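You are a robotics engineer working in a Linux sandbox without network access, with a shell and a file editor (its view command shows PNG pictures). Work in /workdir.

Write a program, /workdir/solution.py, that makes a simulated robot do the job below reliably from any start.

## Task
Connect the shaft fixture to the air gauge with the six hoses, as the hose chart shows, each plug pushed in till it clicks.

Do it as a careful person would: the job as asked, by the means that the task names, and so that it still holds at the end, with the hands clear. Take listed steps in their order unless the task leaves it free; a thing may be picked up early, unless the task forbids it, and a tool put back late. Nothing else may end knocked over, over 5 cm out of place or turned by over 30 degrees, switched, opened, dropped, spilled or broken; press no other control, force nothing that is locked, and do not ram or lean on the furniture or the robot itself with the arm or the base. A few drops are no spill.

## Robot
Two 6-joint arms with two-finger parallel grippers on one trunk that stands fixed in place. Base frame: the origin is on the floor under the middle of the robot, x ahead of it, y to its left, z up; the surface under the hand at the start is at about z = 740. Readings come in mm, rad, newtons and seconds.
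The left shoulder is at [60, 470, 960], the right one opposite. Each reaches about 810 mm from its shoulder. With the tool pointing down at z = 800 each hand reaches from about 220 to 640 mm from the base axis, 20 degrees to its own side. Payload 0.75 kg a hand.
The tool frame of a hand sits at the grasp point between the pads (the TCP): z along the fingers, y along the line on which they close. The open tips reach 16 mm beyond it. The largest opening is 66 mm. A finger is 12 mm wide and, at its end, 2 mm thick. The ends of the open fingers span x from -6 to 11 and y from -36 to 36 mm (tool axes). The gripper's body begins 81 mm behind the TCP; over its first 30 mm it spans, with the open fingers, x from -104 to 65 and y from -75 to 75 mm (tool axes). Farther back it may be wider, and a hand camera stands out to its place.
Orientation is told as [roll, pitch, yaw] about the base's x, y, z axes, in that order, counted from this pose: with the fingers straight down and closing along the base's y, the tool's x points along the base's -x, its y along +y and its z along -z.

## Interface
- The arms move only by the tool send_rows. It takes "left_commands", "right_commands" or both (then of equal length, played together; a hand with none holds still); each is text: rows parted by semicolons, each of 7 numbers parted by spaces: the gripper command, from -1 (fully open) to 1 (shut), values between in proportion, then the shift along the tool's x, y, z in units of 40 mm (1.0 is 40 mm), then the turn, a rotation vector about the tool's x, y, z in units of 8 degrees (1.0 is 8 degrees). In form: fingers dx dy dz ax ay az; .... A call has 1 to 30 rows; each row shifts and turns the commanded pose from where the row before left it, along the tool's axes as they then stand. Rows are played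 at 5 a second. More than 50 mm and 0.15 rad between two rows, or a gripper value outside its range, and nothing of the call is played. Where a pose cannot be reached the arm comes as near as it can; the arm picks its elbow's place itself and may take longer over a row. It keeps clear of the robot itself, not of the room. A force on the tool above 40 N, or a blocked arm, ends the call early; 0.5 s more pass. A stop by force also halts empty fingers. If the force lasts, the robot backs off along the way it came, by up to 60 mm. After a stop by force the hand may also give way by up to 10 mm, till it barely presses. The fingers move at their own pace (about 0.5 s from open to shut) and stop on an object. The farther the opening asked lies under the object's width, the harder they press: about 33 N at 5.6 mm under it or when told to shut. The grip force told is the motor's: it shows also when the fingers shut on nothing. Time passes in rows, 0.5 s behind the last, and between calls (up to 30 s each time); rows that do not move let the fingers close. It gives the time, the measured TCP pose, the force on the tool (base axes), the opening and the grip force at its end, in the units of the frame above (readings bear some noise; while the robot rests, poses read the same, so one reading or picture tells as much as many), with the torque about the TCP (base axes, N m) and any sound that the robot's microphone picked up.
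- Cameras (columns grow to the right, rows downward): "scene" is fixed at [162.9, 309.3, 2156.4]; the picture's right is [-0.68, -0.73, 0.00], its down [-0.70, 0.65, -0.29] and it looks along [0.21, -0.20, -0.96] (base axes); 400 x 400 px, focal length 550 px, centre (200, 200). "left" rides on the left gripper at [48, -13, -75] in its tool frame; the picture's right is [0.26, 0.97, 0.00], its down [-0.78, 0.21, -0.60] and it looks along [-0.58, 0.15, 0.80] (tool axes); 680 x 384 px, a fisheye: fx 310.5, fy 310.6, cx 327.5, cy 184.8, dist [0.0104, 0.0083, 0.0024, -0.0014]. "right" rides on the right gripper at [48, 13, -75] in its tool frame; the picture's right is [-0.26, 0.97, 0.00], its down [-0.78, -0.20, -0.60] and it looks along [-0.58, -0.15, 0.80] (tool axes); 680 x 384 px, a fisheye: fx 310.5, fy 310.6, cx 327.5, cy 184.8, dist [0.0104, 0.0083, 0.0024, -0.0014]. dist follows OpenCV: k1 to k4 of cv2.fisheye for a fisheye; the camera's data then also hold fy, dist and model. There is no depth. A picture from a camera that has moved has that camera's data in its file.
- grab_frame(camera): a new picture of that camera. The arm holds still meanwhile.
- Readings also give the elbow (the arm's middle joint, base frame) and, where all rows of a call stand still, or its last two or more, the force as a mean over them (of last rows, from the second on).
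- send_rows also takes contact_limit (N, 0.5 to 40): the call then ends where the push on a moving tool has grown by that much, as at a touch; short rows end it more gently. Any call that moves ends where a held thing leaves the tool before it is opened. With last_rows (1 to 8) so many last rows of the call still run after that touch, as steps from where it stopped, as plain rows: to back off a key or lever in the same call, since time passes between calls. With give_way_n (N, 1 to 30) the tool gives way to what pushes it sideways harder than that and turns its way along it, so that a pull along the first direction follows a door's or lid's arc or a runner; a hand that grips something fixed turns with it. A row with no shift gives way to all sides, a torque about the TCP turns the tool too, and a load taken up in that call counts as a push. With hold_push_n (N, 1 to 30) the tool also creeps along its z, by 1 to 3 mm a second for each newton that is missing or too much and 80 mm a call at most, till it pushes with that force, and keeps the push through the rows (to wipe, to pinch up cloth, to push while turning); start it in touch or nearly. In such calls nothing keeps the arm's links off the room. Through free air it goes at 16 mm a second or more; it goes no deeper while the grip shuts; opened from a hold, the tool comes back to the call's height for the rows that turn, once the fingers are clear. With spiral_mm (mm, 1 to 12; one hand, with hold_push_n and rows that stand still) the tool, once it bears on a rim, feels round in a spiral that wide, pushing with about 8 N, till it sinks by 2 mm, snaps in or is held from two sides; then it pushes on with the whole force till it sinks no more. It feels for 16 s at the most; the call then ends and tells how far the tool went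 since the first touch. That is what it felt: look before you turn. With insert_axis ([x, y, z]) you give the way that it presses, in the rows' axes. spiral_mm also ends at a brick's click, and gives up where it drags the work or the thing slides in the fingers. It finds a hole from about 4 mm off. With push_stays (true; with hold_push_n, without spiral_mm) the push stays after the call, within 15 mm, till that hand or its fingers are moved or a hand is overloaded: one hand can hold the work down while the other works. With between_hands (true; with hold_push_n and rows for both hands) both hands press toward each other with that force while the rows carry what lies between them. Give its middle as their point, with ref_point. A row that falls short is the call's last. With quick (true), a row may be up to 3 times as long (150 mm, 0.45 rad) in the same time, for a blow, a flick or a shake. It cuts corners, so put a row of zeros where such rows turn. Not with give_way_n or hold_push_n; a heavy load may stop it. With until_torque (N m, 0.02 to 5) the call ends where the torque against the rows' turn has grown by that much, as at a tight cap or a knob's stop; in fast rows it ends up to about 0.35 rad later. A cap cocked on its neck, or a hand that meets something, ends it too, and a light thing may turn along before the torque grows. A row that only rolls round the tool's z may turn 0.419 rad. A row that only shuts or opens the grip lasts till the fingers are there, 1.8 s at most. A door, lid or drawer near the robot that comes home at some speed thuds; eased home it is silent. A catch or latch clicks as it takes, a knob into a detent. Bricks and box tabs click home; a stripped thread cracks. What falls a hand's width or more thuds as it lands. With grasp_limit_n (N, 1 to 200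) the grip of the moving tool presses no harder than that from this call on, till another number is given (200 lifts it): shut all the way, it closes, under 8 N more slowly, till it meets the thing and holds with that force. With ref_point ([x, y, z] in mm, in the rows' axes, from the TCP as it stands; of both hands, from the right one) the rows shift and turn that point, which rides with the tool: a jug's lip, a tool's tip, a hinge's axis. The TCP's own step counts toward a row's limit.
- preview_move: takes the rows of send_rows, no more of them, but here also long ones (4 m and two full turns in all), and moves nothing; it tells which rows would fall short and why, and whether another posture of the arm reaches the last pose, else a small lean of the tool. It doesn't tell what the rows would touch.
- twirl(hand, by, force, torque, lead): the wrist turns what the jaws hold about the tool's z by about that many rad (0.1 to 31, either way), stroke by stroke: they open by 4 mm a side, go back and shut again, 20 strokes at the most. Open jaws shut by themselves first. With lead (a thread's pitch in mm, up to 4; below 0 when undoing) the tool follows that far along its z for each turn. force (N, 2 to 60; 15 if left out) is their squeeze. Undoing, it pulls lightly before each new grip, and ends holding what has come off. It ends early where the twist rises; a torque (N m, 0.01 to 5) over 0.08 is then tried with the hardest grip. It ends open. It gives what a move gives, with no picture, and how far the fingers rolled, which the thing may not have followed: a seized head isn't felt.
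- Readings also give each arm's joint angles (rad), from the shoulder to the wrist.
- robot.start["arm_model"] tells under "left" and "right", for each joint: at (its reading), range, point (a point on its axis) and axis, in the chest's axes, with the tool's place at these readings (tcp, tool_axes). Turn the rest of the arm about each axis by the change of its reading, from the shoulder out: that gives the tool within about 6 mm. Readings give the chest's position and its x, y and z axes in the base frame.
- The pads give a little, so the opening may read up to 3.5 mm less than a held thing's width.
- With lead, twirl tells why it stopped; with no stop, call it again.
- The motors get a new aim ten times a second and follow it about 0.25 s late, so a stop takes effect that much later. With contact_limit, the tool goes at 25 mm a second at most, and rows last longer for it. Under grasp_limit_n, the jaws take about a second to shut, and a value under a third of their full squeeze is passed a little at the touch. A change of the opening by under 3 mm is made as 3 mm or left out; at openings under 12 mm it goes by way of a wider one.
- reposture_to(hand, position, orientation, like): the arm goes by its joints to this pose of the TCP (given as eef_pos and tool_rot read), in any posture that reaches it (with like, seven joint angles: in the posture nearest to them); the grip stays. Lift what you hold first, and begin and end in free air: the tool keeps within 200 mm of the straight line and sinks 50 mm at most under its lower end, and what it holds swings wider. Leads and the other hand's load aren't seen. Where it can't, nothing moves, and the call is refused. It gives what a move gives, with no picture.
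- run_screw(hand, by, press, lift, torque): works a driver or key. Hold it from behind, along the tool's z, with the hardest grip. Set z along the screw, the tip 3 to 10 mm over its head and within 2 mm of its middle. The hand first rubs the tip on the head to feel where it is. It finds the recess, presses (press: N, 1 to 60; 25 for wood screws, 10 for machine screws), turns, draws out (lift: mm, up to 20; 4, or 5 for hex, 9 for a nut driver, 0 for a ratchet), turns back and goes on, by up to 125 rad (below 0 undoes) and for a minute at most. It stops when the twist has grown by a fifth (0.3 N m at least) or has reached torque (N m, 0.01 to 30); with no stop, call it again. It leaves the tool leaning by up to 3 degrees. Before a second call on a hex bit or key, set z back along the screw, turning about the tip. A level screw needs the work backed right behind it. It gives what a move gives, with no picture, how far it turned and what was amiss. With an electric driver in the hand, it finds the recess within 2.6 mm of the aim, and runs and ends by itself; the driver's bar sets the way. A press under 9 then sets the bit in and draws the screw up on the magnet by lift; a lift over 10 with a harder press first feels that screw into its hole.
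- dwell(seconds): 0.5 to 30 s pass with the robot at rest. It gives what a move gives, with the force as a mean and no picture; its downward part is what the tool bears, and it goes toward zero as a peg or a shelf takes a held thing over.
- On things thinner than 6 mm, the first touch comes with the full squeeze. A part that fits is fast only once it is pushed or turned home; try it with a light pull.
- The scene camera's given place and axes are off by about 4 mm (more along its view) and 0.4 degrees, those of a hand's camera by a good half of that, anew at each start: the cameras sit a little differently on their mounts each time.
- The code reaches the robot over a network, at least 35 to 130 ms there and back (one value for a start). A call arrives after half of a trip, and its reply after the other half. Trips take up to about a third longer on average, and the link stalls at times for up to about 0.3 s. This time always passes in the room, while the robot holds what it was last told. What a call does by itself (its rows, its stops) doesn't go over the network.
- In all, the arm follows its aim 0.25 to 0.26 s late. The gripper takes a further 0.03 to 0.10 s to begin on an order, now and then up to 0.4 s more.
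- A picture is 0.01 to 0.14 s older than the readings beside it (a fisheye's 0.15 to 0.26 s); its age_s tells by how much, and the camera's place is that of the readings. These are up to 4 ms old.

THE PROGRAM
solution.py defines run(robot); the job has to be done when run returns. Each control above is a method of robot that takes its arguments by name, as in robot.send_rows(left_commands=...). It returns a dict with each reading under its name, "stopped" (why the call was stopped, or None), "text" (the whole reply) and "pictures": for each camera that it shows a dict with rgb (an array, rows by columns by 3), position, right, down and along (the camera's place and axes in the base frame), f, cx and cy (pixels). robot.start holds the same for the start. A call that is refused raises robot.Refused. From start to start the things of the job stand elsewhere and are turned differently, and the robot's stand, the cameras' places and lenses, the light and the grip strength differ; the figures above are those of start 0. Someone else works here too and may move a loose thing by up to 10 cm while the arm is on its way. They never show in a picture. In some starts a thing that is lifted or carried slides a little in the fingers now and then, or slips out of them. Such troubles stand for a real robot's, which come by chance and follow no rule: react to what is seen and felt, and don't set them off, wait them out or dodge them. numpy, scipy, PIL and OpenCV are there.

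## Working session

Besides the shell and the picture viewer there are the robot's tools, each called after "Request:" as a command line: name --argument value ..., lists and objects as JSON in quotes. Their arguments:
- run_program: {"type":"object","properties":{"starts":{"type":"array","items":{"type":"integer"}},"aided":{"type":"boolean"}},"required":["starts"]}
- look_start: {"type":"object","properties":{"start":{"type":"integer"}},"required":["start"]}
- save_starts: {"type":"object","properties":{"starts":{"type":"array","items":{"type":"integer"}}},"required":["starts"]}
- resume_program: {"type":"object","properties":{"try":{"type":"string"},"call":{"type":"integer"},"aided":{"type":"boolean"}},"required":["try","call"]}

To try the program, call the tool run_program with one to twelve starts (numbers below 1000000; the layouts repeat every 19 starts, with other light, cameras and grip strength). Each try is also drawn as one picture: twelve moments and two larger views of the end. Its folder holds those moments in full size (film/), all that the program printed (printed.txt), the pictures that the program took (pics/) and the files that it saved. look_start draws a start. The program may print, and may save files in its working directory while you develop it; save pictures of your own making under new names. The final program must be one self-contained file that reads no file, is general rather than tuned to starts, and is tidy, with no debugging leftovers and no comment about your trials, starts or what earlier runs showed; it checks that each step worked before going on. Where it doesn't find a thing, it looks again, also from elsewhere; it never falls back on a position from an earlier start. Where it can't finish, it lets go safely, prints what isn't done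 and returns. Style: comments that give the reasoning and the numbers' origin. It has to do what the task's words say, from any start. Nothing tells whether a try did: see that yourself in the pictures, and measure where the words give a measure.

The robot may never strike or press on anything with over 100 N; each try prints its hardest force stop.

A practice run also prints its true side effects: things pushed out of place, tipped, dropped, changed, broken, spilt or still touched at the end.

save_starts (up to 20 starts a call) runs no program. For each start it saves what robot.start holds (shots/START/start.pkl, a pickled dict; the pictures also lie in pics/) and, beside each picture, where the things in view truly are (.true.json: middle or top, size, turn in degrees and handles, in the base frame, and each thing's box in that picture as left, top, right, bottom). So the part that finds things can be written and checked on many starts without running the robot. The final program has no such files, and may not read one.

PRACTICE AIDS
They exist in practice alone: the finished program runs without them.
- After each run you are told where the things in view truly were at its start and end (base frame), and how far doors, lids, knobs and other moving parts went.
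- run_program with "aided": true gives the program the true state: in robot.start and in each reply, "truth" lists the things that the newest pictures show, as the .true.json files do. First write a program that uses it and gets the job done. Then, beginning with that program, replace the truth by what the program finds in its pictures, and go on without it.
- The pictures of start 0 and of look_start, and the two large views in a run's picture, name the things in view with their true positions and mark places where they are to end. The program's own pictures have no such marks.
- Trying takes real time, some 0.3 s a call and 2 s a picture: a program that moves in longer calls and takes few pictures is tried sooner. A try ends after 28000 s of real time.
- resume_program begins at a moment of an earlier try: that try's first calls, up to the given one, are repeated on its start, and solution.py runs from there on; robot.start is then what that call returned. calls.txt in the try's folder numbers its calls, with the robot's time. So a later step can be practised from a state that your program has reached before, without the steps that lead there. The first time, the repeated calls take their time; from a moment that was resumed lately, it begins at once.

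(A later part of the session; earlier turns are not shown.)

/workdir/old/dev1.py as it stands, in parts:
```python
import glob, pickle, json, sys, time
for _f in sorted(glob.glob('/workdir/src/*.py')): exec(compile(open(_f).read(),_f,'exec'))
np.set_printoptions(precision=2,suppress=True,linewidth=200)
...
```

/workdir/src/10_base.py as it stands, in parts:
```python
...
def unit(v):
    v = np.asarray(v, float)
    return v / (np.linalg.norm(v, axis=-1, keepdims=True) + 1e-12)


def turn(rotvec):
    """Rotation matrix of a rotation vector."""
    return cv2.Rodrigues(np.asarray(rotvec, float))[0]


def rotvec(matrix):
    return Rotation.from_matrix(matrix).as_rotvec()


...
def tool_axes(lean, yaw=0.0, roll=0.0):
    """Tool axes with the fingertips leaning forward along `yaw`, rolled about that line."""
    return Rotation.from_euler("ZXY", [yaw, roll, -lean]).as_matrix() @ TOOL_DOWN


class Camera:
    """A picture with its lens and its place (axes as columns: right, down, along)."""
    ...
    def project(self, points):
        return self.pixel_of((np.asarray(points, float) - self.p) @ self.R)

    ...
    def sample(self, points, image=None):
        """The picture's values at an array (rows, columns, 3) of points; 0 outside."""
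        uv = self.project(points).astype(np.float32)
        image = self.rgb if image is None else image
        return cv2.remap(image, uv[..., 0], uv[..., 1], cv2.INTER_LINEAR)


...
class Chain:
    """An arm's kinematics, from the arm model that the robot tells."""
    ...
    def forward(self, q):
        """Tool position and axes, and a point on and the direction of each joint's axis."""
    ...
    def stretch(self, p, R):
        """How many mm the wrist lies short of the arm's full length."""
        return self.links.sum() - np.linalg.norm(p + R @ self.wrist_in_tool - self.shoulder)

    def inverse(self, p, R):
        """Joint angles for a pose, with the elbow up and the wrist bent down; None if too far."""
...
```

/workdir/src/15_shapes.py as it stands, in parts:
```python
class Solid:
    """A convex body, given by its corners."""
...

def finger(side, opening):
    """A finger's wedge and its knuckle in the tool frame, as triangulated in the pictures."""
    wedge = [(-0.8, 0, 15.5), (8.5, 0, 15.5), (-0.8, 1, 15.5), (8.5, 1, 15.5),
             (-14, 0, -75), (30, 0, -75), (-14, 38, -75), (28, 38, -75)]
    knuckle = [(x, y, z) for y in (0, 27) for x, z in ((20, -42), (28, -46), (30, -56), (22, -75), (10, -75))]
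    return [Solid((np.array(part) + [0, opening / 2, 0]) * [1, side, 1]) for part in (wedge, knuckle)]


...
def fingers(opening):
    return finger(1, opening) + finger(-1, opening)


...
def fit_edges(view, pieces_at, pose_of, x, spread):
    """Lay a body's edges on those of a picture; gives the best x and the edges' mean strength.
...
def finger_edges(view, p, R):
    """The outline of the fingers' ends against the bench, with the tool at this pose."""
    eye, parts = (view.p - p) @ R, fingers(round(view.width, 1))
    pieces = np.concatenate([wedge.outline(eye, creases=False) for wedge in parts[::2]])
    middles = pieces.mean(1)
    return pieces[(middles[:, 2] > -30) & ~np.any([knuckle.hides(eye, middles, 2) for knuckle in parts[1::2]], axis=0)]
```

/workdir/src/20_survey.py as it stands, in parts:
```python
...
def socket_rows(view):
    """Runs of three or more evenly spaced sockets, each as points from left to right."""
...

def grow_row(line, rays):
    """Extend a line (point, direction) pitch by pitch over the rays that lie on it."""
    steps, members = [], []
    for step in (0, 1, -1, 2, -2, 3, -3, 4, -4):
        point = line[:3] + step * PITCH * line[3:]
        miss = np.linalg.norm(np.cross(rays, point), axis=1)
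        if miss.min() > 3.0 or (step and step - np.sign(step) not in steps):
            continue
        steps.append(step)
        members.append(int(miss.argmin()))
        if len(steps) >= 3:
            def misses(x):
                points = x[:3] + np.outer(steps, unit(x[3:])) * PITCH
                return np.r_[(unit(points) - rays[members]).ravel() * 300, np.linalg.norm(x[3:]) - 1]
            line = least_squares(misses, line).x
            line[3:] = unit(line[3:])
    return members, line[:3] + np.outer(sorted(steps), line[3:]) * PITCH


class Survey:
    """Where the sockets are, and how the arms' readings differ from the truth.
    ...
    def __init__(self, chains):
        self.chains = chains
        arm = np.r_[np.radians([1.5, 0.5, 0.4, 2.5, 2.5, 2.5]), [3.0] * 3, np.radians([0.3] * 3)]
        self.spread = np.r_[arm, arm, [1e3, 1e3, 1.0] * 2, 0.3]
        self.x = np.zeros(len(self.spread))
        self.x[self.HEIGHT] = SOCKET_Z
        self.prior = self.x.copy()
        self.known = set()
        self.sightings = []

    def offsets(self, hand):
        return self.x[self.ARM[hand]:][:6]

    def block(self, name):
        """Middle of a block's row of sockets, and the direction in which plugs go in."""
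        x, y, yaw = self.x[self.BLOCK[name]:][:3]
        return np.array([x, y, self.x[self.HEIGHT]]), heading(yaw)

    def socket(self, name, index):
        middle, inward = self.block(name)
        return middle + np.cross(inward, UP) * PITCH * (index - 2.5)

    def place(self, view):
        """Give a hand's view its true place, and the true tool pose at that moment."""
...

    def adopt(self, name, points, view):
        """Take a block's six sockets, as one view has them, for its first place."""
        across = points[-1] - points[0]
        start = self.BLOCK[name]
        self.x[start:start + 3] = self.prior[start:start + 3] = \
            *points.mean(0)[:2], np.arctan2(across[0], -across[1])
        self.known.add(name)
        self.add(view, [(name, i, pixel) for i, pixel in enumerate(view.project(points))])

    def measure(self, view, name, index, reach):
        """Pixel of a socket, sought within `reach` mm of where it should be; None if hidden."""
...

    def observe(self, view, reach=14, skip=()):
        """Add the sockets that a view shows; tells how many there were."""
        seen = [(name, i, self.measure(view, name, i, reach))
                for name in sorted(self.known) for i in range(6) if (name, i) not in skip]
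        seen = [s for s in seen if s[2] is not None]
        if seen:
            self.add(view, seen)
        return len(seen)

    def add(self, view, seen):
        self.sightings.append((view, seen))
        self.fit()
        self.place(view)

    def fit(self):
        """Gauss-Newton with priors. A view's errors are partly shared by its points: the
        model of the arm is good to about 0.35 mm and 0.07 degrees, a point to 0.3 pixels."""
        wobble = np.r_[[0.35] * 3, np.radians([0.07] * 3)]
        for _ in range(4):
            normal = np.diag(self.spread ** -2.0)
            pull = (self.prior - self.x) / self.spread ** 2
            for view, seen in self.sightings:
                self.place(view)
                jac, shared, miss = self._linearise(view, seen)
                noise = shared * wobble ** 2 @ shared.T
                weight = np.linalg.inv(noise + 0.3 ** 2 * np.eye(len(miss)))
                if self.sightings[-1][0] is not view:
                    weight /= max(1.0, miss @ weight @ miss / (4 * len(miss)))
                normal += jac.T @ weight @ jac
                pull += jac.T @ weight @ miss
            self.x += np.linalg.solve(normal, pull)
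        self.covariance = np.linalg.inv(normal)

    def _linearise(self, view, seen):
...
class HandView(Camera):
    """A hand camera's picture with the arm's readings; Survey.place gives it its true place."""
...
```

```bash
cd /workdir; df -h . | tail -1; python - <<'E'
s=open('src/15_shapes.py').read()
a=s.index("    wedge = [("); b=s.index("    return [Solid((np.array(part)")
s=s[:a]+'''    wedge = [(-1.9, 0.2, 16), (7.8, 0.2, 16), (-1.9, 2.1, 16), (7.8, 2.1, 16),
             (-33.6, 8.9, -75), (26.7, 2, -75), (-10, 40, -75), (26.7, 40.6, -75)]
    knuckle = [(x, y, z) for y in (3, 28) for x, z in ((20, -44), (27, -47), (29, -56), (22, -75), (10, -75))]
'''+s[b:]
open('src/15_shapes.py','w').write(s)
s=open('src/20_survey.py').read()
s=s.replace('''        self.sightings = []
''','''        self.sightings = []
        self.anchors = {}
''')
s=s.replace('''    def adopt(self, name, points, view):
        """Take a block's six sockets, as one view has them, for its first place."""
        across = points[-1] - points[0]
        start = self.BLOCK[name]
        self.x[start:start + 3] = self.prior[start:start + 3] = \\
            *points.mean(0)[:2], np.arctan2(across[0], -across[1])
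        self.known.add(name)
        self.add(view, [(name, i, pixel) for i, pixel in enumerate(view.project(points))])
''','''    def anchor(self, view):
        """Tie the camera's mount to the fingertips that it sees; tells whether they were clear."""
        shift, strength = fit_edges(view, lambda p, R: finger_edges(view, p, R),
                                    lambda x: (view.tool_p + view.tool_R @ x, view.tool_R), np.zeros(3), [3.5] * 3)
        if strength < 0.65:
            return False
        jac = np.zeros((3, len(self.x)))
        arm = self.ARM[view.hand]
        jac[:, arm + 6:arm + 12] = np.c_[np.eye(3), np.cross(np.eye(3), FINGERTIP - view.mount_p).T]
        self.anchors[view.hand] = jac, jac @ self.x - shift
        self.fit()
        return True

    def adopt(self, name, points, view):
        """Take in a view of a block's whole row, which leaves no doubt which socket is which."""
        if name not in self.known:
            across = points[-1] - points[0]
            start = self.BLOCK[name]
            self.x[start:start + 3] = self.prior[start:start + 3] = \\
                *points.mean(0)[:2], np.arctan2(across[0], -across[1])
            self.known.add(name)
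        self.add(view, [(name, i, pixel) for i, pixel in enumerate(view.project(points))])
        self.sightings.pop()
        self.observe(view, [name], 4)
''')
s=s.replace('''    def observe(self, view, reach=14, skip=()):
        """Add the sockets that a view shows; tells how many there were."""
        seen = [(name, i, self.measure(view, name, i, reach))
                for name in sorted(self.known) for i in range(6) if (name, i) not in skip]
''','''    def observe(self, view, names, reach, skip=()):
        """Add the sockets of these blocks that a view shows; tells how many there were."""
        seen = [(name, i, self.measure(view, name, i, reach))
                for name in names for i in range(6) if (name, i) not in skip]
''')
s=s.replace('''            for view, seen in self.sightings:
                self.place(view)
''','''            for jac, value in self.anchors.values():
                normal += jac.T @ jac / 0.4 ** 2
                pull += jac.T @ (value - jac @ self.x) / 0.4 ** 2
            for view, seen in self.sightings:
                self.place(view)
''')
s=s.replace("        self.covariance = np.linalg.inv(normal)\n","")
s=s.replace('''def grow_row(line, rays):''','''def block_name(view, row):
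    """The fixture's face is dark blue; the gauge's is about as light as its labels."""
    between = (row[1:] + row[:-1])[None] / 2
    face = np.median(view.sample(between + 12 * UP)[0], axis=0)
    across = unit(row[-1] - row[0])
    label = np.median(view.sample(row[None] + 24 * UP + 8 * across)[0], axis=0)
    return "fixture" if face[0] < 0.62 * label[0] else "gauge"


def grow_row(line, rays):''')
open('src/20_survey.py','w').write(s)
s=open('src/15_shapes.py').read()
s=s.replace('''def finger(side, opening):''','''FINGERTIP = np.array([3.0, 0.0, 16.0])      # middle of the fingers' end edge, in the tool frame


def finger(side, opening):''')
open('src/15_shapes.py','w').write(s)
E
cat > src/30_arm.py <<'E'
def axes_of(rpy):
    return Rotation.from_euler("xyz", rpy).as_matrix() @ TOOL_DOWN


def poses_between(start, end, step):
    """Poses along a straight line, at most `step` mm and 0.11 rad apart; without the start."""
    (p, R), twist = start, rotvec(start[1].T @ end[1])
    count = int(np.ceil(max(1, np.linalg.norm(end[0] - p) / step, np.linalg.norm(twist) / 0.11)))
    return [(p + (end[0] - p) * share, R @ turn(twist * share)) for share in np.arange(1, count + 1) / count]


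class Setback(Exception):
    """A step did not work; the job goes on with another attempt."""


class Arm:
    """One arm, moved in true coordinates.

    Each joint follows its aim like a spring with friction: it sags under the arm's weight and
    trails by a band of friction. Aims are set ahead by both, which are learnt on the way; to
    push, they are set further by the joint's share of the force over its stiffness.
    """
    # N m/rad, from how far each joint trailed while the tool pushed on a socket.
    STIFFNESS = np.array([70.0, 265.0, 227.0, 57.0, 180.0, 20.0])

    def __init__(self, rig, hand):
        self.rig, self.hand = rig, hand
        self.side = 1 if hand == "left" else -1
        self.chain = rig.survey.chains[hand]
        self.aim = p, R = self.read_pose()
        self.opening = 66.0
        camera = Camera(rig.robot.start["pictures"][hand])
        self.mount = R.T @ (camera.p - p), R.T @ camera.R
        self.sag = np.array([0.0, -18.0, -7.0, -2.0, 0.0, 0.0]) / 1000
        self.band = np.array([3.5, 9.0, 7.0, 1.5, 1.5, 2.5]) / 1000
        self.doubt = np.tile(np.diag([6.0, 2.5]) ** 2 / 1e6, (3, 1, 1))

    def reading(self, name):
        return self.rig.readings[f"{self.hand}_{name}"]

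    def read_pose(self):
        return np.array(self.reading("eef_pos"), float), axes_of(self.reading("tool_rot"))

    @property
    def q(self):
        return np.array(self.reading("joint angles"))[JOINTS]

    def pose(self):
        """The tool's true position and axes."""
        p, R = self.read_pose()
        read_p, read_R, _, _ = self.chain.forward(self.q)
        true_p, true_R, _, _ = self.chain.forward(self.q + self.rig.survey.offsets(self.hand))
        change = true_R @ read_R.T
        return true_p + change @ (p - read_p), change @ R

    def solve(self, p, R):
        """Joint readings at which the tool truly has this pose; None if out of reach."""
        q = self.chain.inverse(p, R)
        return None if q is None else q - self.rig.survey.offsets(self.hand)

    def reaches(self, p, R, slack=12.0):
        """In reach, with the wrist clear of its straight, singular position and of its limits."""
        if self.chain.stretch(p, R) < slack:
            return False
        q = self.solve(p, R)
        low, high = self.chain.limits.T
        return q[4] > 0.25 and abs(q[3]) < 1.9 and bool(np.all((low + 0.15 < q) & (q < high - 0.15)))

    def play(self, aims, rest, **options):
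        """Send the joints through these aims, then hold still for `rest` rows."""
        rows = []
        for q in aims:
            for p, R in poses_between(self.aim, self.chain.forward(q)[:2], 47):
                was_p, was_R = self.aim
                rows.append(np.r_[(p - was_p) @ was_R / 40, np.degrees(rotvec(was_R.T @ R)) / 8])
                self.aim = p, R
        rows += [np.zeros(6)] * rest
        for first in range(0, len(rows), 30):
            text = ";".join(" ".join(f"{x:.5f}" for x in (1 - self.opening / 33, *row))
                            for row in rows[first:first + 30])
            reply = self.rig.note(self.rig.robot.send_rows(**{f"{self.hand}_commands": text}, **options))
            if reply["stopped"]:
                self.aim = self.read_pose()
                raise Setback(reply["stopped"])

    def move(self, *poses, step=35, rest=1, free=True, **options):
        """Go in straight lines through true poses; `free` says that nothing is touched at the end."""
        last = self.pose()
        q, trailing, aims = self.solve(*last), np.zeros(6), []
        begin = q
        for pose in poses:
            for p, R in poses_between(last, pose, step):
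                ahead = self.solve(p, R)
                if ahead is None or q is None:
                    raise Setback("out of reach")
                trailing = np.clip(trailing + (ahead - q) / 0.001, -1, 1)
                aims.append(ahead + self.sag + self.band * trailing)
                q = ahead
            last = pose
        self.play(aims, rest, **options)
        if self.q[4] < 0 or abs(self.q[3] - q[3]) > 1.5:
            raise Setback("the wrist has flipped over")
        if free:
            self._learn(q - self.solve(*self.pose()), trailing, np.abs(q - begin).max())

    def _learn(self, miss, trailing, travel):
        """Kalman filters for sag and band of the three big joints; the aims carry 2 mrad of noise."""
        miss = np.clip(miss, -0.012, 0.012)
        for joint in np.flatnonzero(np.abs(trailing[:3]) == 1):
            doubt, row = self.doubt[joint], np.array([1.0, trailing[joint]])
            doubt[0, 0] += 0.001 ** 2 + (0.01 * travel) ** 2
            gain = doubt @ row / (row @ doubt @ row + 0.002 ** 2)
            self.sag[joint] += gain[0] * miss[joint]
            self.band[joint] = np.clip(self.band[joint] + gain[1] * miss[joint], 0.001, 0.02)
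            doubt -= np.outer(gain, row @ doubt)
        self.sag[3:] += 0.1 * miss[3:].clip(-0.005, 0.005)

    def settle(self, p, R, within, step=15):
        """Go to a pose, and correct until the fingertips are `within` so many mm of their place."""
        for _ in range(5):
            self.move((p, R), step=step, rest=1)
            here, axes = self.pose()
            if np.linalg.norm(here - p + (axes - R) @ FINGERTIP) < within:
                return

    def unwind(self, p, R):
        """Go by the joints to a pose in free air, in the usual posture; this also fixes the aim."""
        q = self.solve(p, R) + self.sag
        self.aim = p, R = self.chain.forward(q)[:2]
        self.rig.note(self.rig.robot.reposture_to(
            hand=self.hand, position=p.tolist(), like=np.insert(q, 2, 0.0).tolist(),
            orientation=Rotation.from_matrix(R @ TOOL_DOWN).as_euler("xyz").tolist()))

    def grip(self, opening, rest=3):
        self.opening = opening
        self.play([], rest)

    def look(self):
        data = self.rig.robot.grab_frame(camera=self.hand)["pictures"][self.hand]
        return self.rig.survey.place(HandView(data, self.hand, self.q, self.reading("width"), self.mount))

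    def facing(self, target, distance, R, through=(-8.0, 0.0, -10.0)):
        """The pose in which the camera sees `target` at this distance, past a point of the tool
        frame: by default the middle of the gap between the fingers."""
        eye = self.mount[0]
        return target - R @ (eye + distance * unit(through - eye)), R


class Rig:
    """The robot, with its latest readings."""

    def __init__(self, robot):
        self.robot, self.readings = robot, robot.start
        chest = np.round(robot.start["chest position"])
        self.survey = Survey({hand: Chain(robot.start["arm_model"][hand], chest) for hand in HANDS})
        self.arms = {hand: Arm(self, hand) for hand in HANDS}
        self.clicks = 0

    def note(self, reply):
        self.readings = reply
        self.clicks += "snap" in str(reply.get("heard")) or "click" in str(reply.get("heard"))
        return reply
E
cat > src/35_setup.py <<'E'
def parked(arm):
    """Beside the work and above everything, out of the other arm's way."""
    return np.array([300.0, arm.side * 400.0, 940.0]), tool_axes(0.0)


def anchor_camera(arm):
    """Look at the fingers against the bench, half open, from one place after another."""
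    arm.opening = 40.0
    for y in (400.0, 330.0, 260.0):
        arm.move((np.array([300.0, arm.side * y, 880.0]), tool_axes(np.radians(-5))), rest=3)
        if arm.rig.survey.anchor(arm.look()):
            break
    arm.opening = 66.0


def sight_whole_row(arm, name, row):
    """From part of a block's row, find a view that has all six sockets between the fingers."""
    for shift in (0, 0, 45, -45, 90, -90):
        across = unit(row[-1] - row[0])
        R = tool_axes(np.radians(28), np.radians(-8) * arm.side)
        pose = arm.facing(row.mean(0) + shift * across, 275, R)
        if not arm.reaches(*pose):
            continue
        arm.move(pose, rest=3)
        view = arm.look()
        rows = [r for r in socket_rows(view) if block_name(view, r) == name]
        if rows and len(rows[0]) == 6:
            arm.rig.survey.adopt(name, rows[0], view)
            return True
        if rows and not shift:
            row = rows[0]
    return False


def calibrate_on(arm, name, views):
    """Look at a block from different sides; each view narrows down the arm's offsets."""
    survey = arm.rig.survey
    for along, distance, lean, yaw, roll in views:
        middle, inward = survey.block(name)
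        R = tool_axes(*np.radians([lean, arm.side * yaw, arm.side * roll]))
        pose = arm.facing(middle + np.cross(UP, inward) * arm.side * along, distance, R)
        if arm.reaches(*pose):
            arm.move(pose, rest=3)
            survey.observe(arm.look(), [name], 13)


# Views of a block: the point looked at (mm toward the arm's own side), the camera's distance,
# and the tool's lean, yaw and roll (degrees). They grow in boldness as the doubt shrinks.
FIRST_VIEWS = ((10, 220, 24, -14, -6), (30, 190, 15, -5, 8), (20, 210, 20, -38, 0), (50, 170, 28, 22, -15),
               (60, 130, 25, 0, 0), (0, 130, 27, -5, -14))
FURTHER_VIEWS = ((50, 190, 22, -25, 0), (60, 130, 27, 0, -10))


def survey_blocks(arm, sweep):
    """Find the blocks that have sockets on this arm's side, and calibrate the arm on them."""
    for x, y, z in sweep:
        arm.move((np.array([x, arm.side * y, z]), tool_axes(np.radians(28), np.radians(-8) * arm.side)), rest=3)
        view = arm.look()
        for name, row in [(block_name(view, row), row) for row in socket_rows(view)]:
            if name not in arm.blocks and (arm.side * row[:, 1]).max() > -80 and sight_whole_row(arm, name, row):
                calibrate_on(arm, name, FURTHER_VIEWS if arm.blocks else FIRST_VIEWS)
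                arm.blocks.append(name)
E
sed -i 's/        self.opening = 66.0\n        camera/X/' src/30_arm.py; python - <<'E'
s=open('/workdir/src/30_arm.py').read()
s=s.replace("        self.opening = 66.0\n        camera","        self.opening = 66.0\n        self.blocks = []        # those on which this arm is calibrated\n        camera")
open('/workdir/src/30_arm.py','w').write(s)
E
cat > dev.py <<'E'
import glob, pickle, json, sys, time, os
for _f in sorted(glob.glob('/workdir/src/*.py')): exec(compile(open(_f).read(),_f,'exec'))
exec(open('/workdir/devtools.py').read())
E
cat > devtools.py <<'E'
import glob, pickle, json, sys, time, os, traceback
np.set_printoptions(precision=2,suppress=True,linewidth=200)
REC=None
def log(*a):
    if REC: REC.log(*a)
    else: print(*a)
def _strip(r):
    r=dict(r)
    if r.get('pictures'): r['pictures']={c:{k:v for k,v in d.items() if k!='rgb'} for c,d in r['pictures'].items()}
    return r
def _png(rgb): return cv2.imencode('.png',np.asarray(rgb)[...,:3],[cv2.IMWRITE_PNG_COMPRESSION,1])[1]
def rundir(run): return glob.glob(f'/workdir/runs/{run}*')[0]
class Rec:
    """Wraps the robot, records every call; can first replay an earlier try's replies."""
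    def __init__(s,robot,replay=None,upto=10**9,out='out.txt'):
        global REC; REC=s
        s.r=robot; s.calls=[]; s.f=open(out,'w',buffering=1); s.views=[]; s.old=[]; s.files={}
        s.Refused=robot.Refused if robot else RuntimeError
        if replay:
            D=record(replay); s.old=D['calls'][:upto]; s.start=D['start']; s.files=D['files']
        else: s.start=robot.start
    def __getattr__(s,n):
        def f(**k):
            i=len(s.calls)
            if i<len(s.old):
                n0,k0,r=s.old[i]
                if n0!=n: raise SystemExit(f'replay differs at {i+1}: {n0} {n}')
                if k0!=k and not getattr(s,'warned',0) is True: s.warned=True; s.log('REPLAY ARGS DIFFER')
                s.calls.append((n0,k0,r)); r=_strip(r)
                if n=='grab_frame': r['pictures'][k['camera']]['rgb']=cv2.imread(s.files[i])[...,::-1].copy()
                return r
            if s.r is None: raise SystemExit('end of replay')
            r=getattr(s.r,n)(**k); s.calls.append((n,k,_strip(r))); return r
        return f
    def log(s,*a): print(f'[{len(s.calls)}]',*a,file=s.f)
    def save(s,rig=None):
        pickle.dump({'start':s.start,'calls':s.calls,'files':{i:f for i,f in s.files.items() if i<len(s.old)},'views':s.views,'x':rig and rig.survey.x},open('rec.pkl','wb'))
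def record(run):
    d=rundir(run); D=pickle.load(open(d+'/rec.pkl','rb'))
    new=[i for i,c in enumerate(D['calls']) if c[0]=='grab_frame' and i not in D['files']]
    F=sorted(glob.glob(d+'/pics/*.png'),key=lambda f:int(os.path.basename(f).split('_')[0])); F=F[len(F)-len(new):]
    D['files'].update(zip(new,F)); return D
_look=Arm.look
def look(arm,*a):
    v=_look(arm,*a)
    if REC: REC.views.append((len(REC.calls)-1,{k:x for k,x in v.__dict__.items() if k!='rgb'}))
    return v
Arm.look=look
def load(run):
    D=record(run); V={}
    S=Survey({h:Chain(D['start']['arm_model'][h],np.round(D['start']['chest position'])) for h in HANDS}); S.x=D['x']; S.known={'fixture','gauge'}
    for i,d in D['views']:
        v=HandView.__new__(HandView); v.__dict__=dict(d); v.rgb=cv2.imread(D['files'][i])[...,::-1].copy(); v.call=i+1; V[i+1]=v
    return S,V,D
def status(arm):
    p,R=arm.pose(); r=arm.rig.readings
    return f"{arm.hand[0]} t={r['clock']} p={p.round(1)} rpy={np.degrees(Rotation.from_matrix(R@TOOL_DOWN).as_euler('xyz')).round(1)} F={arm.reading('force')} w={arm.reading('width')} {r['stopped'] or ''} {r.get('heard') or ''}"
def draw(view,sets,box=None,s=4,gamma=0.7):
    """sets: list of (pieces in world, colour)."""
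    a=(255*(view.rgb/255.)**gamma).astype(np.uint8)[...,::-1]
    if box is None:
        c=view.project(sets[0][0].reshape(-1,3)); c=(c.max(0)+c.min(0))/2; box=(int(c[0]-55),int(c[1]-70),110,140)
    M=np.array([[s,0,-box[0]*s],[0,s,-box[1]*s]],float); a=cv2.warpAffine(a,M,(int(box[2]*s),int(box[3]*s)),flags=cv2.INTER_CUBIC)
    for P,col in sets:
        if col is None: continue
        for u in (view.project(P)-box[:2])*s: cv2.line(a,tuple((u[0]*16).astype(int).tolist()),tuple((u[1]*16).astype(int).tolist()),col,1,cv2.LINE_AA,4)
    return np.ascontiguousarray(a[::-1,::-1])
E
cat > solution.py <<'E'
import sys; sys.path.insert(0,'/workdir')
from dev import *
D=np.radians
_move=Arm.move
def move(arm,*poses,**k):
    _move(arm,*poses,**k); log('  move',status(arm),'err',(arm.pose()[0]-poses[-1][0]).round(1),(arm.sag*1000).round(0),(arm.band[:3]*1000).round(0))
Arm.move=move
def run(robot):
    robot=Rec(robot); rig=Rig(robot); S=rig.survey
    try:
        for arm in rig.arms.values():
            arm.unwind(*parked(arm)); log(status(arm),arm.aim[0],rig.readings['text'][-300:].replace('\n',' | '))
        for arm in rig.arms.values():
            anchor_camera(arm); log('anchor',S.x[S.ARM[arm.hand]:][6:9])
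            survey_blocks(arm,((330,200,860),(330,40,860))); log('blocks',arm.hand,arm.blocks,S.x[S.ARM[arm.hand]:][:12]*np.r_[[57.3]*6,1,1,1,[57.3]*3],S.x[24:]*[1,1,57.3,1,1,57.3,1])
            for x,y,z,lean in ((330,20,900,0),(330,200,900,0),(330,380,900,0),(400,290,880,12),(400,100,880,15)):
                arm.move((np.array([x,arm.side*y,z*1.]),tool_axes(D(lean))),rest=2); arm.look()
            arm.move(parked(arm))
    finally: robot.save(rig)
E
```

```text
/dev/vda        252G  2.0G   80G   3% /
```

Request:
run_program --starts '[19,20]'

```text
start 19: the program ran to its end; ended at 80 s after 68 calls; force stops 0; side effects: none; picture: runs/011_start19/film.png
truly, at the start (base frame, mm): red air hose middle [270.0, 98.0, 743.0]; red hose plug middle [402.0, 96.0, 747.0], turned 176.0 degrees; red hose plug middle [389.0, 42.0, 747.0], turned 162.0 degrees; blue air hose middle [292.0, -97.0, 747.0]; blue hose plug middle [425.0, -127.0, 747.0], turned -23.0 degrees; blue hose plug middle [393.0, -174.0, 747.0], turned 98.0 degrees; yellow air hose middle [427.0, 235.0, 743.0]; yellow hose plug middle [551.0, 281.0, 747.0], turned -171.0 degrees; yellow hose plug middle [559.0, 225.0, 747.0], turned -172.0 degrees; green air hose middle [428.0, -361.0, 743.0]; green hose plug middle [557.0, -391.0, 747.0], turned 159.0 degrees; green hose plug middle [533.0, -442.0, 747.0], turned 145.0 degrees; black air hose middle [338.0, -85.0, 744.0]; black hose plug middle [446.0, -9.0, 747.0], turned 123.0 degrees; black hose plug middle [469.0, -61.0, 747.0], turned 134.0 degrees; white air hose middle [331.0, -269.0, 743.0]
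truly, at the end (base frame, mm): red air hose middle [270.0, 98.0, 743.0]; red hose plug middle [402.0, 96.0, 747.0], turned 176.0 degrees; red hose plug middle [389.0, 42.0, 747.0], turned 162.0 degrees; blue air hose middle [292.0, -97.0, 747.0]; blue hose plug middle [425.0, -127.0, 747.0], turned -23.0 degrees; blue hose plug middle [393.0, -174.0, 747.0], turned 98.0 degrees; yellow air hose middle [427.0, 235.0, 743.0]; yellow hose plug middle [551.0, 281.0, 747.0], turned -171.0 degrees; yellow hose plug middle [559.0, 225.0, 747.0], turned -172.0 degrees; green air hose middle [428.0, -361.0, 743.0]; green hose plug middle [557.0, -391.0, 747.0], turned 159.0 degrees; green hose plug middle [533.0, -442.0, 747.0], turned 145.0 degrees; black air hose middle [338.0, -85.0, 744.0]; black hose plug middle [446.0, -9.0, 747.0], turned 123.0 degrees; black hose plug middle [469.0, -61.0, 747.0], turned 134.0 degrees; white air hose middle [331.0, -269.0, 743.0]

start 20: the program ran to its end; ended at 86 s after 76 calls; force stops 0; side effects: none; picture: runs/011_start20/film.png
truly, at the start (base frame, mm): red air hose middle [302.0, 50.0, 743.0]; red hose plug middle [428.0, 87.0, 747.0], turned -167.0 degrees; red hose plug middle [433.0, 31.0, 747.0], turned 180.0 degrees; blue air hose middle [356.0, -197.0, 743.0]; blue hose plug middle [478.0, -152.0, 747.0], turned -165.0 degrees; blue hose plug middle [491.0, -207.0, 747.0], turned 176.0 degrees; yellow air hose middle [343.0, 236.0, 743.0]; yellow hose plug middle [469.0, 276.0, 747.0], turned -174.0 degrees; yellow hose plug middle [475.0, 220.0, 747.0], turned -175.0 degrees; green air hose middle [425.0, -449.0, 743.0]; green hose plug middle [554.0, -417.0, 747.0], turned -170.0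 degrees; black air hose middle [306.0, -70.0, 743.0]; black hose plug middle [438.0, -55.0, 747.0], turned -177.0 degrees; black hose plug middle [432.0, -110.0, 747.0], turned 168.0 degrees; white air hose middle [295.0, -332.0, 743.0]; white hose plug middle [387.0, -236.0, 747.0], turned -131.0 degrees
truly, at the end (base frame, mm): red air hose middle [302.0, 50.0, 743.0]; red hose plug middle [428.0, 87.0, 747.0], turned -167.0 degrees; red hose plug middle [433.0, 31.0, 747.0], turned 180.0 degrees; blue air hose middle [356.0, -197.0, 743.0]; blue hose plug middle [478.0, -152.0, 747.0], turned -165.0 degrees; blue hose plug middle [491.0, -207.0, 747.0], turned 176.0 degrees; yellow air hose middle [343.0, 236.0, 743.0]; yellow hose plug middle [469.0, 276.0, 747.0], turned -174.0 degrees; yellow hose plug middle [475.0, 220.0, 747.0], turned -175.0 degrees; green air hose middle [425.0, -449.0, 743.0]; green hose plug middle [554.0, -417.0, 747.0], turned -170.0 degrees; green hose plug middle [556.0, -473.0, 747.0], turned 175.0 degrees; black air hose middle [306.0, -70.0, 743.0]; black hose plug middle [438.0, -55.0, 747.0], turned -177.0 degrees; black hose plug middle [432.0, -110.0, 747.0], turned 168.0 degrees; white air hose middle [295.0, -332.0, 743.0]
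```

```bash
cd /workdir; cat runs/011_start19/out.txt | cut -c1-330; grep -v move runs/011_start20/out.txt | cut -c1-250
```

```text
[1] l t=1.9 p=[301.3 398.3 942.6] rpy=[ 0.1 -0.2 -0.1] F=[4.5, -2.4, -0.4] w=66.1   [302.5  399.58 946.46] 3, 1.1, 1.0] | right_wrist_torque: [-0.09, 0.05, -0.04] | right_width: 66.1 | right_gripper_force: 0.0 | right_joint angles: [0.913, 0.321, 0.0, 1.293, 0.003, 1.55, 0.908] | right_elbow: [151.9, -349.8, 1226.0] | chest posi
[2] r t=3.8 p=[ 301.8 -398.2  942.5] rpy=[-0.1 -0.2  0. ] F=[4.3, 2.3, 0.1] w=66.1   [ 302.57 -399.65  946.46] , 0.1] | right_wrist_torque: [-0.01, 0.09, -0.08] | right_width: 66.1 | right_gripper_force: 0.0 | right_joint angles: [0.29, -0.267, 0.0, 2.26, -0.002, 1.148, 0.29] | right_elbow: [39.1, -475.9, 1265.1] | chest positio
[3]   move l t=5.3 p=[298.8 400.5 881.2] rpy=[ 0.2  4.9 -0.1] F=[-0.1, -1.1, 3.5] w=39.9   err [-1.2  0.5  1.2] [ -2. -12.  -9.  -2.  -0.  -0.] [ 4. 10.  7.]
[4] anchor [-0.74 -0.46 -4.19]
[5]   move l t=8.0 p=[333.3 200.1 860.5] rpy=[ -0.1 -28.   -7.8] F=[-1.7, 4.0, 1.0] w=66.1   err [3.3 0.1 0.5] [  7. -15.  -3.  -2.  -0.   0.] [ 4. 10.  6.]
[7]   move l t=10.3 p=[324.7  41.3 855.9] rpy=[  0.3 -27.7  -8.4] F=[-2.4, 7.5, 0.4] w=66.1   err [-5.3  1.3 -4.1] [ -1. -15. -14.  -2.   0.  -0.] [ 4. 10.  6.]
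[9]   move l t=12.1 p=[359.2  39.2 831.9] rpy=[ -0.4 -28.   -7.4] F=[-2.5, 5.7, 2.1] w=66.1   err [-0.2  0.7 -2.1] [ -0. -15. -18.  -2.   1.  -1.] [ 4. 10.  6.]
[11]   move l t=13.8 p=[418.8  59.5 829.7] rpy=[ -6.7 -24.2 -10.9] F=[-4.0, 4.6, 1.3] w=66.1   err [1.5 1.2 0.3] [  1. -14. -21.  -1.   1.  -1.] [ 4. 10.  6.]
[13]   move l t=15.9 p=[450.5  43.7 827.7] rpy=[  8.2 -15.   -7.4] F=[-7.0, 9.3, 0.6] w=66.1   err [-0.  -2.7  0.2] [  1. -19. -10.  -1.   1.  -1.] [ 4. 10.  6.]
[15]   move l t=18.4 p=[442.2 104.8 829.6] rpy=[  0.3 -19.7 -38.1] F=[5.2, -5.7, -2.5] w=66.1   err [-1.2 -0.2 -1.8] [ -3. -22. -10.  -1.   1.  -1.] [ 4. 10.  6.]
[17]   move l t=21.9 p=[472.   44.5 806.6] rpy=[-16.9 -26.9  30. ] F=[-4.4, 7.8, 1.9] w=66.1   err [0.4 1.4 2.4] [ -0. -16. -14.  -1.   0.  -1.] [ 4. 10.  6.]
[19]   move l t=24.1 p=[500.7  83.  789.3] rpy=[  0.1 -25.    0.1] F=[-5.1, 6.0, 1.2] w=66.1   err [ 0.6 -1.3 -0.6] [ -2. -22.  -4.  -1.  -0.  -1.] [ 4. 10.  6.]
[21]   move l t=26.0 p=[498.9  31.9 789.3] rpy=[-14.9 -25.9   2.2] F=[-5.1, 5.1, 2.9] w=66.1   err [-0.9  2.7 -0.6] [ -2. -21.  -6.  -0.  -1.  -2.] [ 4. 10.  6.]
[22] blocks left ['fixture'] [-0.    0.09  0.04 -1.12 -1.96  1.01 -0.79 -0.73 -4.23 -0.22  0.01 -0.01] [543.59  31.06   0.23   0.     0.     0.   784.98]
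[23]   move l t=28.3 p=[331.4  21.5 895.7] rpy=[ 0.5  0.3 -0.4] F=[1.0, -0.6, -4.3] w=66.1   err [ 1.4  1.5 -4.3] [  1. -29.  -3.  -0.  -1.  -1.] [ 4. 11.  6.]
[25]   move l t=30.6 p=[328.6 201.2 903.7] rpy=[-0.4 -0.5 -0.2] F=[4.3, -3.8, -1.8] w=66.1   err [-1.4  1.2  3.7] [  0. -18. -13.  -0.  -0.  -1.] [ 4. 11.  5.]
[27]   move l t=32.8 p=[332.3 379.1 904.9] rpy=[-0.3 -0.9 -0.2] F=[3.9, 0.0, -0.3] w=66.1   err [ 2.3 -0.9  4.9] [-0. -7. -9. -0. -0. -1.] [ 4. 11.  5.]
[29]   move l t=34.7 p=[399.3 288.5 874.7] rpy=[  0.5 -11.3  -0.2] F=[-4.8, 3.6, 0.8] w=66.1   err [-0.7 -1.5 -5.3] [ -5. -16.  -5.   0.  -1.  -1.] [4. 9. 4.]
[31]   move l t=36.9 p=[397.1 100.5 877.6] rpy=[  0.2 -14.5  -0. ] F=[-4.4, 4.9, 0.8] w=66.1   err [-2.9  0.5 -2.4] [ -6. -16. -10.  -0.  -1.  -1.] [3. 9. 4.]
[33]   move l t=39.8 p=[304.2 398.3 943.1] rpy=[-0.3 -1.1  0.2] F=[4.7, -1.7, -0.3] w=66.1   err [ 4.2 -1.7  3.1] [ -8. -14.  -2.  -0.  -0.  -2.] [4. 9. 5.]
[34]   move r t=41.4 p=[ 298.  -399.4  884.1] rpy=[ 0.1  4.6 -0. ] F=[0.3, 2.4, 2.4] w=39.9   err [-2.   0.6  4.1] [ -3.  -8. -11.  -2.  -0.  -0.] [ 4. 10.  6.]
[35] anchor [-3.34 -2.13  4.2 ]
[36]   move r t=43.8 p=[ 332.5 -200.1  857.6] rpy=[ -0.1 -27.7   8. ] F=[-2.5, -4.9, 1.8] w=66.1   err [ 2.5 -0.1 -2.4] [  4. -18.  -5.  -3.   0.   0.] [ 5. 10.  6.]
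[38]   move r t=45.4 p=[ 348.9 -196.7  846.5] rpy=[ -0.  -28.1   8.1] F=[-2.1, -2.6, 2.4] w=66.1   err [-0.4  2.7  1.2] [  1. -19.  -2.  -3.  -0.   0.] [ 7. 10.  6.]
[40]   move r t=47.1 p=[ 400.1 -238.7  832.1] rpy=[  6.3 -23.6  10.9] F=[-6.0, -2.3, 1.5] w=66.1   err [-2.8 -2.8  1.1] [  0.  -9. -11.  -2.  -1.  -0.] [ 7. 10.  6.]
[42]   move r t=49.0 p=[ 430.5 -243.9  825. ] rpy=[ -8.5 -14.7   7.4] F=[-4.4, -4.2, 1.0] w=66.1   err [-1.6 -0.1 -3.6] [ -2. -14. -15.  -2.  -0.  -1.] [ 6. 10.  6.]
[44]   move r t=51.5 p=[ 429.1 -300.8  835.7] rpy=[ -0.4 -20.3  37.9] F=[5.7, 4.1, -3.1] w=66.1   err [ 3.4 -0.5  2.8] [ -0. -12.  -7.  -1.  -1.  -1.] [ 6. 10.  6.]
[46]   move r t=54.8 p=[ 452.1 -240.6  802.6] rpy=[ 16.5 -26.7 -29.2] F=[-4.0, -3.2, 3.6] w=66.1   err [-1.  -1.1 -2.5] [  3. -15. -11.  -2.  -0.  -1.] [ 6. 10.  6.]
[48]   move r t=57.1 p=[ 483.6 -276.4  788.8] rpy=[  0.1 -24.8  -0. ] F=[-5.9, -2.0, 1.6] w=66.1   err [ 1.7  2.8 -1.6] [  1. -25.   1.  -2.  -1.  -0.] [ 6. 10.  6.]
[50]   move r t=60.2 p=[326.6 -43.2 858.4] rpy=[ -0.2 -28.1   8.5] F=[-1.9, -6.6, 0.6] w=66.1   err [-3.4 -3.2 -1.6] [ -3. -16. -10.  -2.  -0.  -1.] [ 6. 10.  6.]
[52]   move r t=61.9 p=[343.   13.7 837.3] rpy=[ -0.  -27.9   8.1] F=[-3.2, -8.1, 1.2] w=66.1   err [-0.6 -2.3 -2.8] [ -2. -14. -20.  -2.   0.  -1.] [ 6. 10.  6.]
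[54]   move r t=64.1 p=[445.6 -60.7 819.8] rpy=[  0.2 -22.1  24.4] F=[-5.3, -6.5, 1.8] w=66.1   err [ 4.7 -4.6 -0.2] [  9. -12. -25.  -2.   1.  -1.] [ 6. 10.  6.]
[56]   move r t=66.4 p=[488.7 -30.2 790.1] rpy=[ 11.3 -26.6  -4.5] F=[-4.7, -7.0, 2.5] w=66.1   err [-1.5  4.1  0.1] [  4. -16. -16.  -3.   1.  -0.] [ 6. 10.  6.]
[57] blocks right ['gauge', 'fixture'] [-1.25  0.12 -0.1   1.1   2.74  2.38 -3.34 -2.23  4.44 -0.09 -0.01  0.04] [ 533.66   20.23   -0.99  529.38 -235.77   -0.96  785.08]
[58]   move r t=68.7 p=[325.1 -18.5 894.7] rpy=[-0.3 -0.3  0.7] F=[1.3, 0.8, -4.0] w=66.1   err [-4.9  1.5 -5.3] [ -7. -17. -27.  -2.   1.  -0.] [ 6. 10.  6.]
[60]   move r t=71.0 p=[ 337.3 -201.5  904.7] rpy=[ 0.7 -0.8 -0.6] F=[5.9, 5.4, -1.0] w=66.1   err [ 7.3 -1.5  4.7] [  4. -12. -20.  -2.   1.   0.] [ 5. 10.  7.]
[62]   move r t=73.2 p=[ 333.8 -379.7  902.5] rpy=[ 0.3 -0.7 -0.1] F=[5.0, 3.1, -1.2] w=66.1   err [3.8 0.3 2.5] [  7. -11. -13.  -2.   2.   0.] [ 5. 10.  7.]
[64]   move r t=75.1 p=[ 398.6 -288.7  879.6] rpy=[ -0.2 -11.8   0.5] F=[-4.5, -4.6, 1.1] w=66.1   err [-1.4  1.3 -0.4] [  3. -11. -12.  -2.   1.   1.] [ 5. 10.  7.]
[66]   move r t=77.3 p=[ 396.4 -101.2  875.8] rpy=[ -0.5 -15.    0.4] F=[-3.6, -7.2, -0.8] w=66.1   err [-3.6 -1.2 -4.2] [ -3. -11. -23.  -1.   2.   0.] [ 5. 10.  8.]
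[68]   move r t=80.2 p=[ 303.3 -402.3  947.2] rpy=[ 0.2 -1.1 -0. ] F=[4.9, 2.5, -0.3] w=66.1   err [ 3.3 -2.3  7.2] [  7.  -0. -12.  -1.   1.   1.] [ 4. 10.  8.]
[1] l t=1.8 p=[301.1 398.5 942.5] rpy=[ 0.  -0.4 -0.1] F=[4.6, -2.0, 1.2] w=66.0   [302.51 399.62 946.46] 7, -1.8, -1.3] | right_wrist_torque: [0.03, -0.11, -0.02] | right_width: 66.0 | right_gripper_force: 0.0 | right_joint angles: [0.869, 0.087, 0.
[2] r t=3.6 p=[ 301.5 -398.7  942.7] rpy=[ 0.1 -0.2  0.2] F=[3.5, 1.5, 0.1] w=66.0   [ 302.55 -399.6   946.46] , 1.5, 0.1] | right_wrist_torque: [-0.02, 0.06, -0.09] | right_width: 66.0 | right_gripper_force: 0.2 | right_joint angles: [0.286, -0.271,
[4] anchor [-3.4  -2.41  2.89]
[22] blocks left ['fixture'] [ 0.   -0.07  0.16  2.55 -2.66 -0.04 -3.5  -2.52  2.84 -0.03  0.07  0.03] [536.36  18.58  -0.56   0.     0.     0.   784.98]
[35] anchor [0.42 0.96 0.08]
[65] blocks right ['fixture'] [-0.88 -0.17 -0.04  0.34  1.56 -1.18  0.28  0.52  0.05 -0.26  0.05 -0.02] [537.92  20.75  -0.56   0.     0.     0.   784.99]
```

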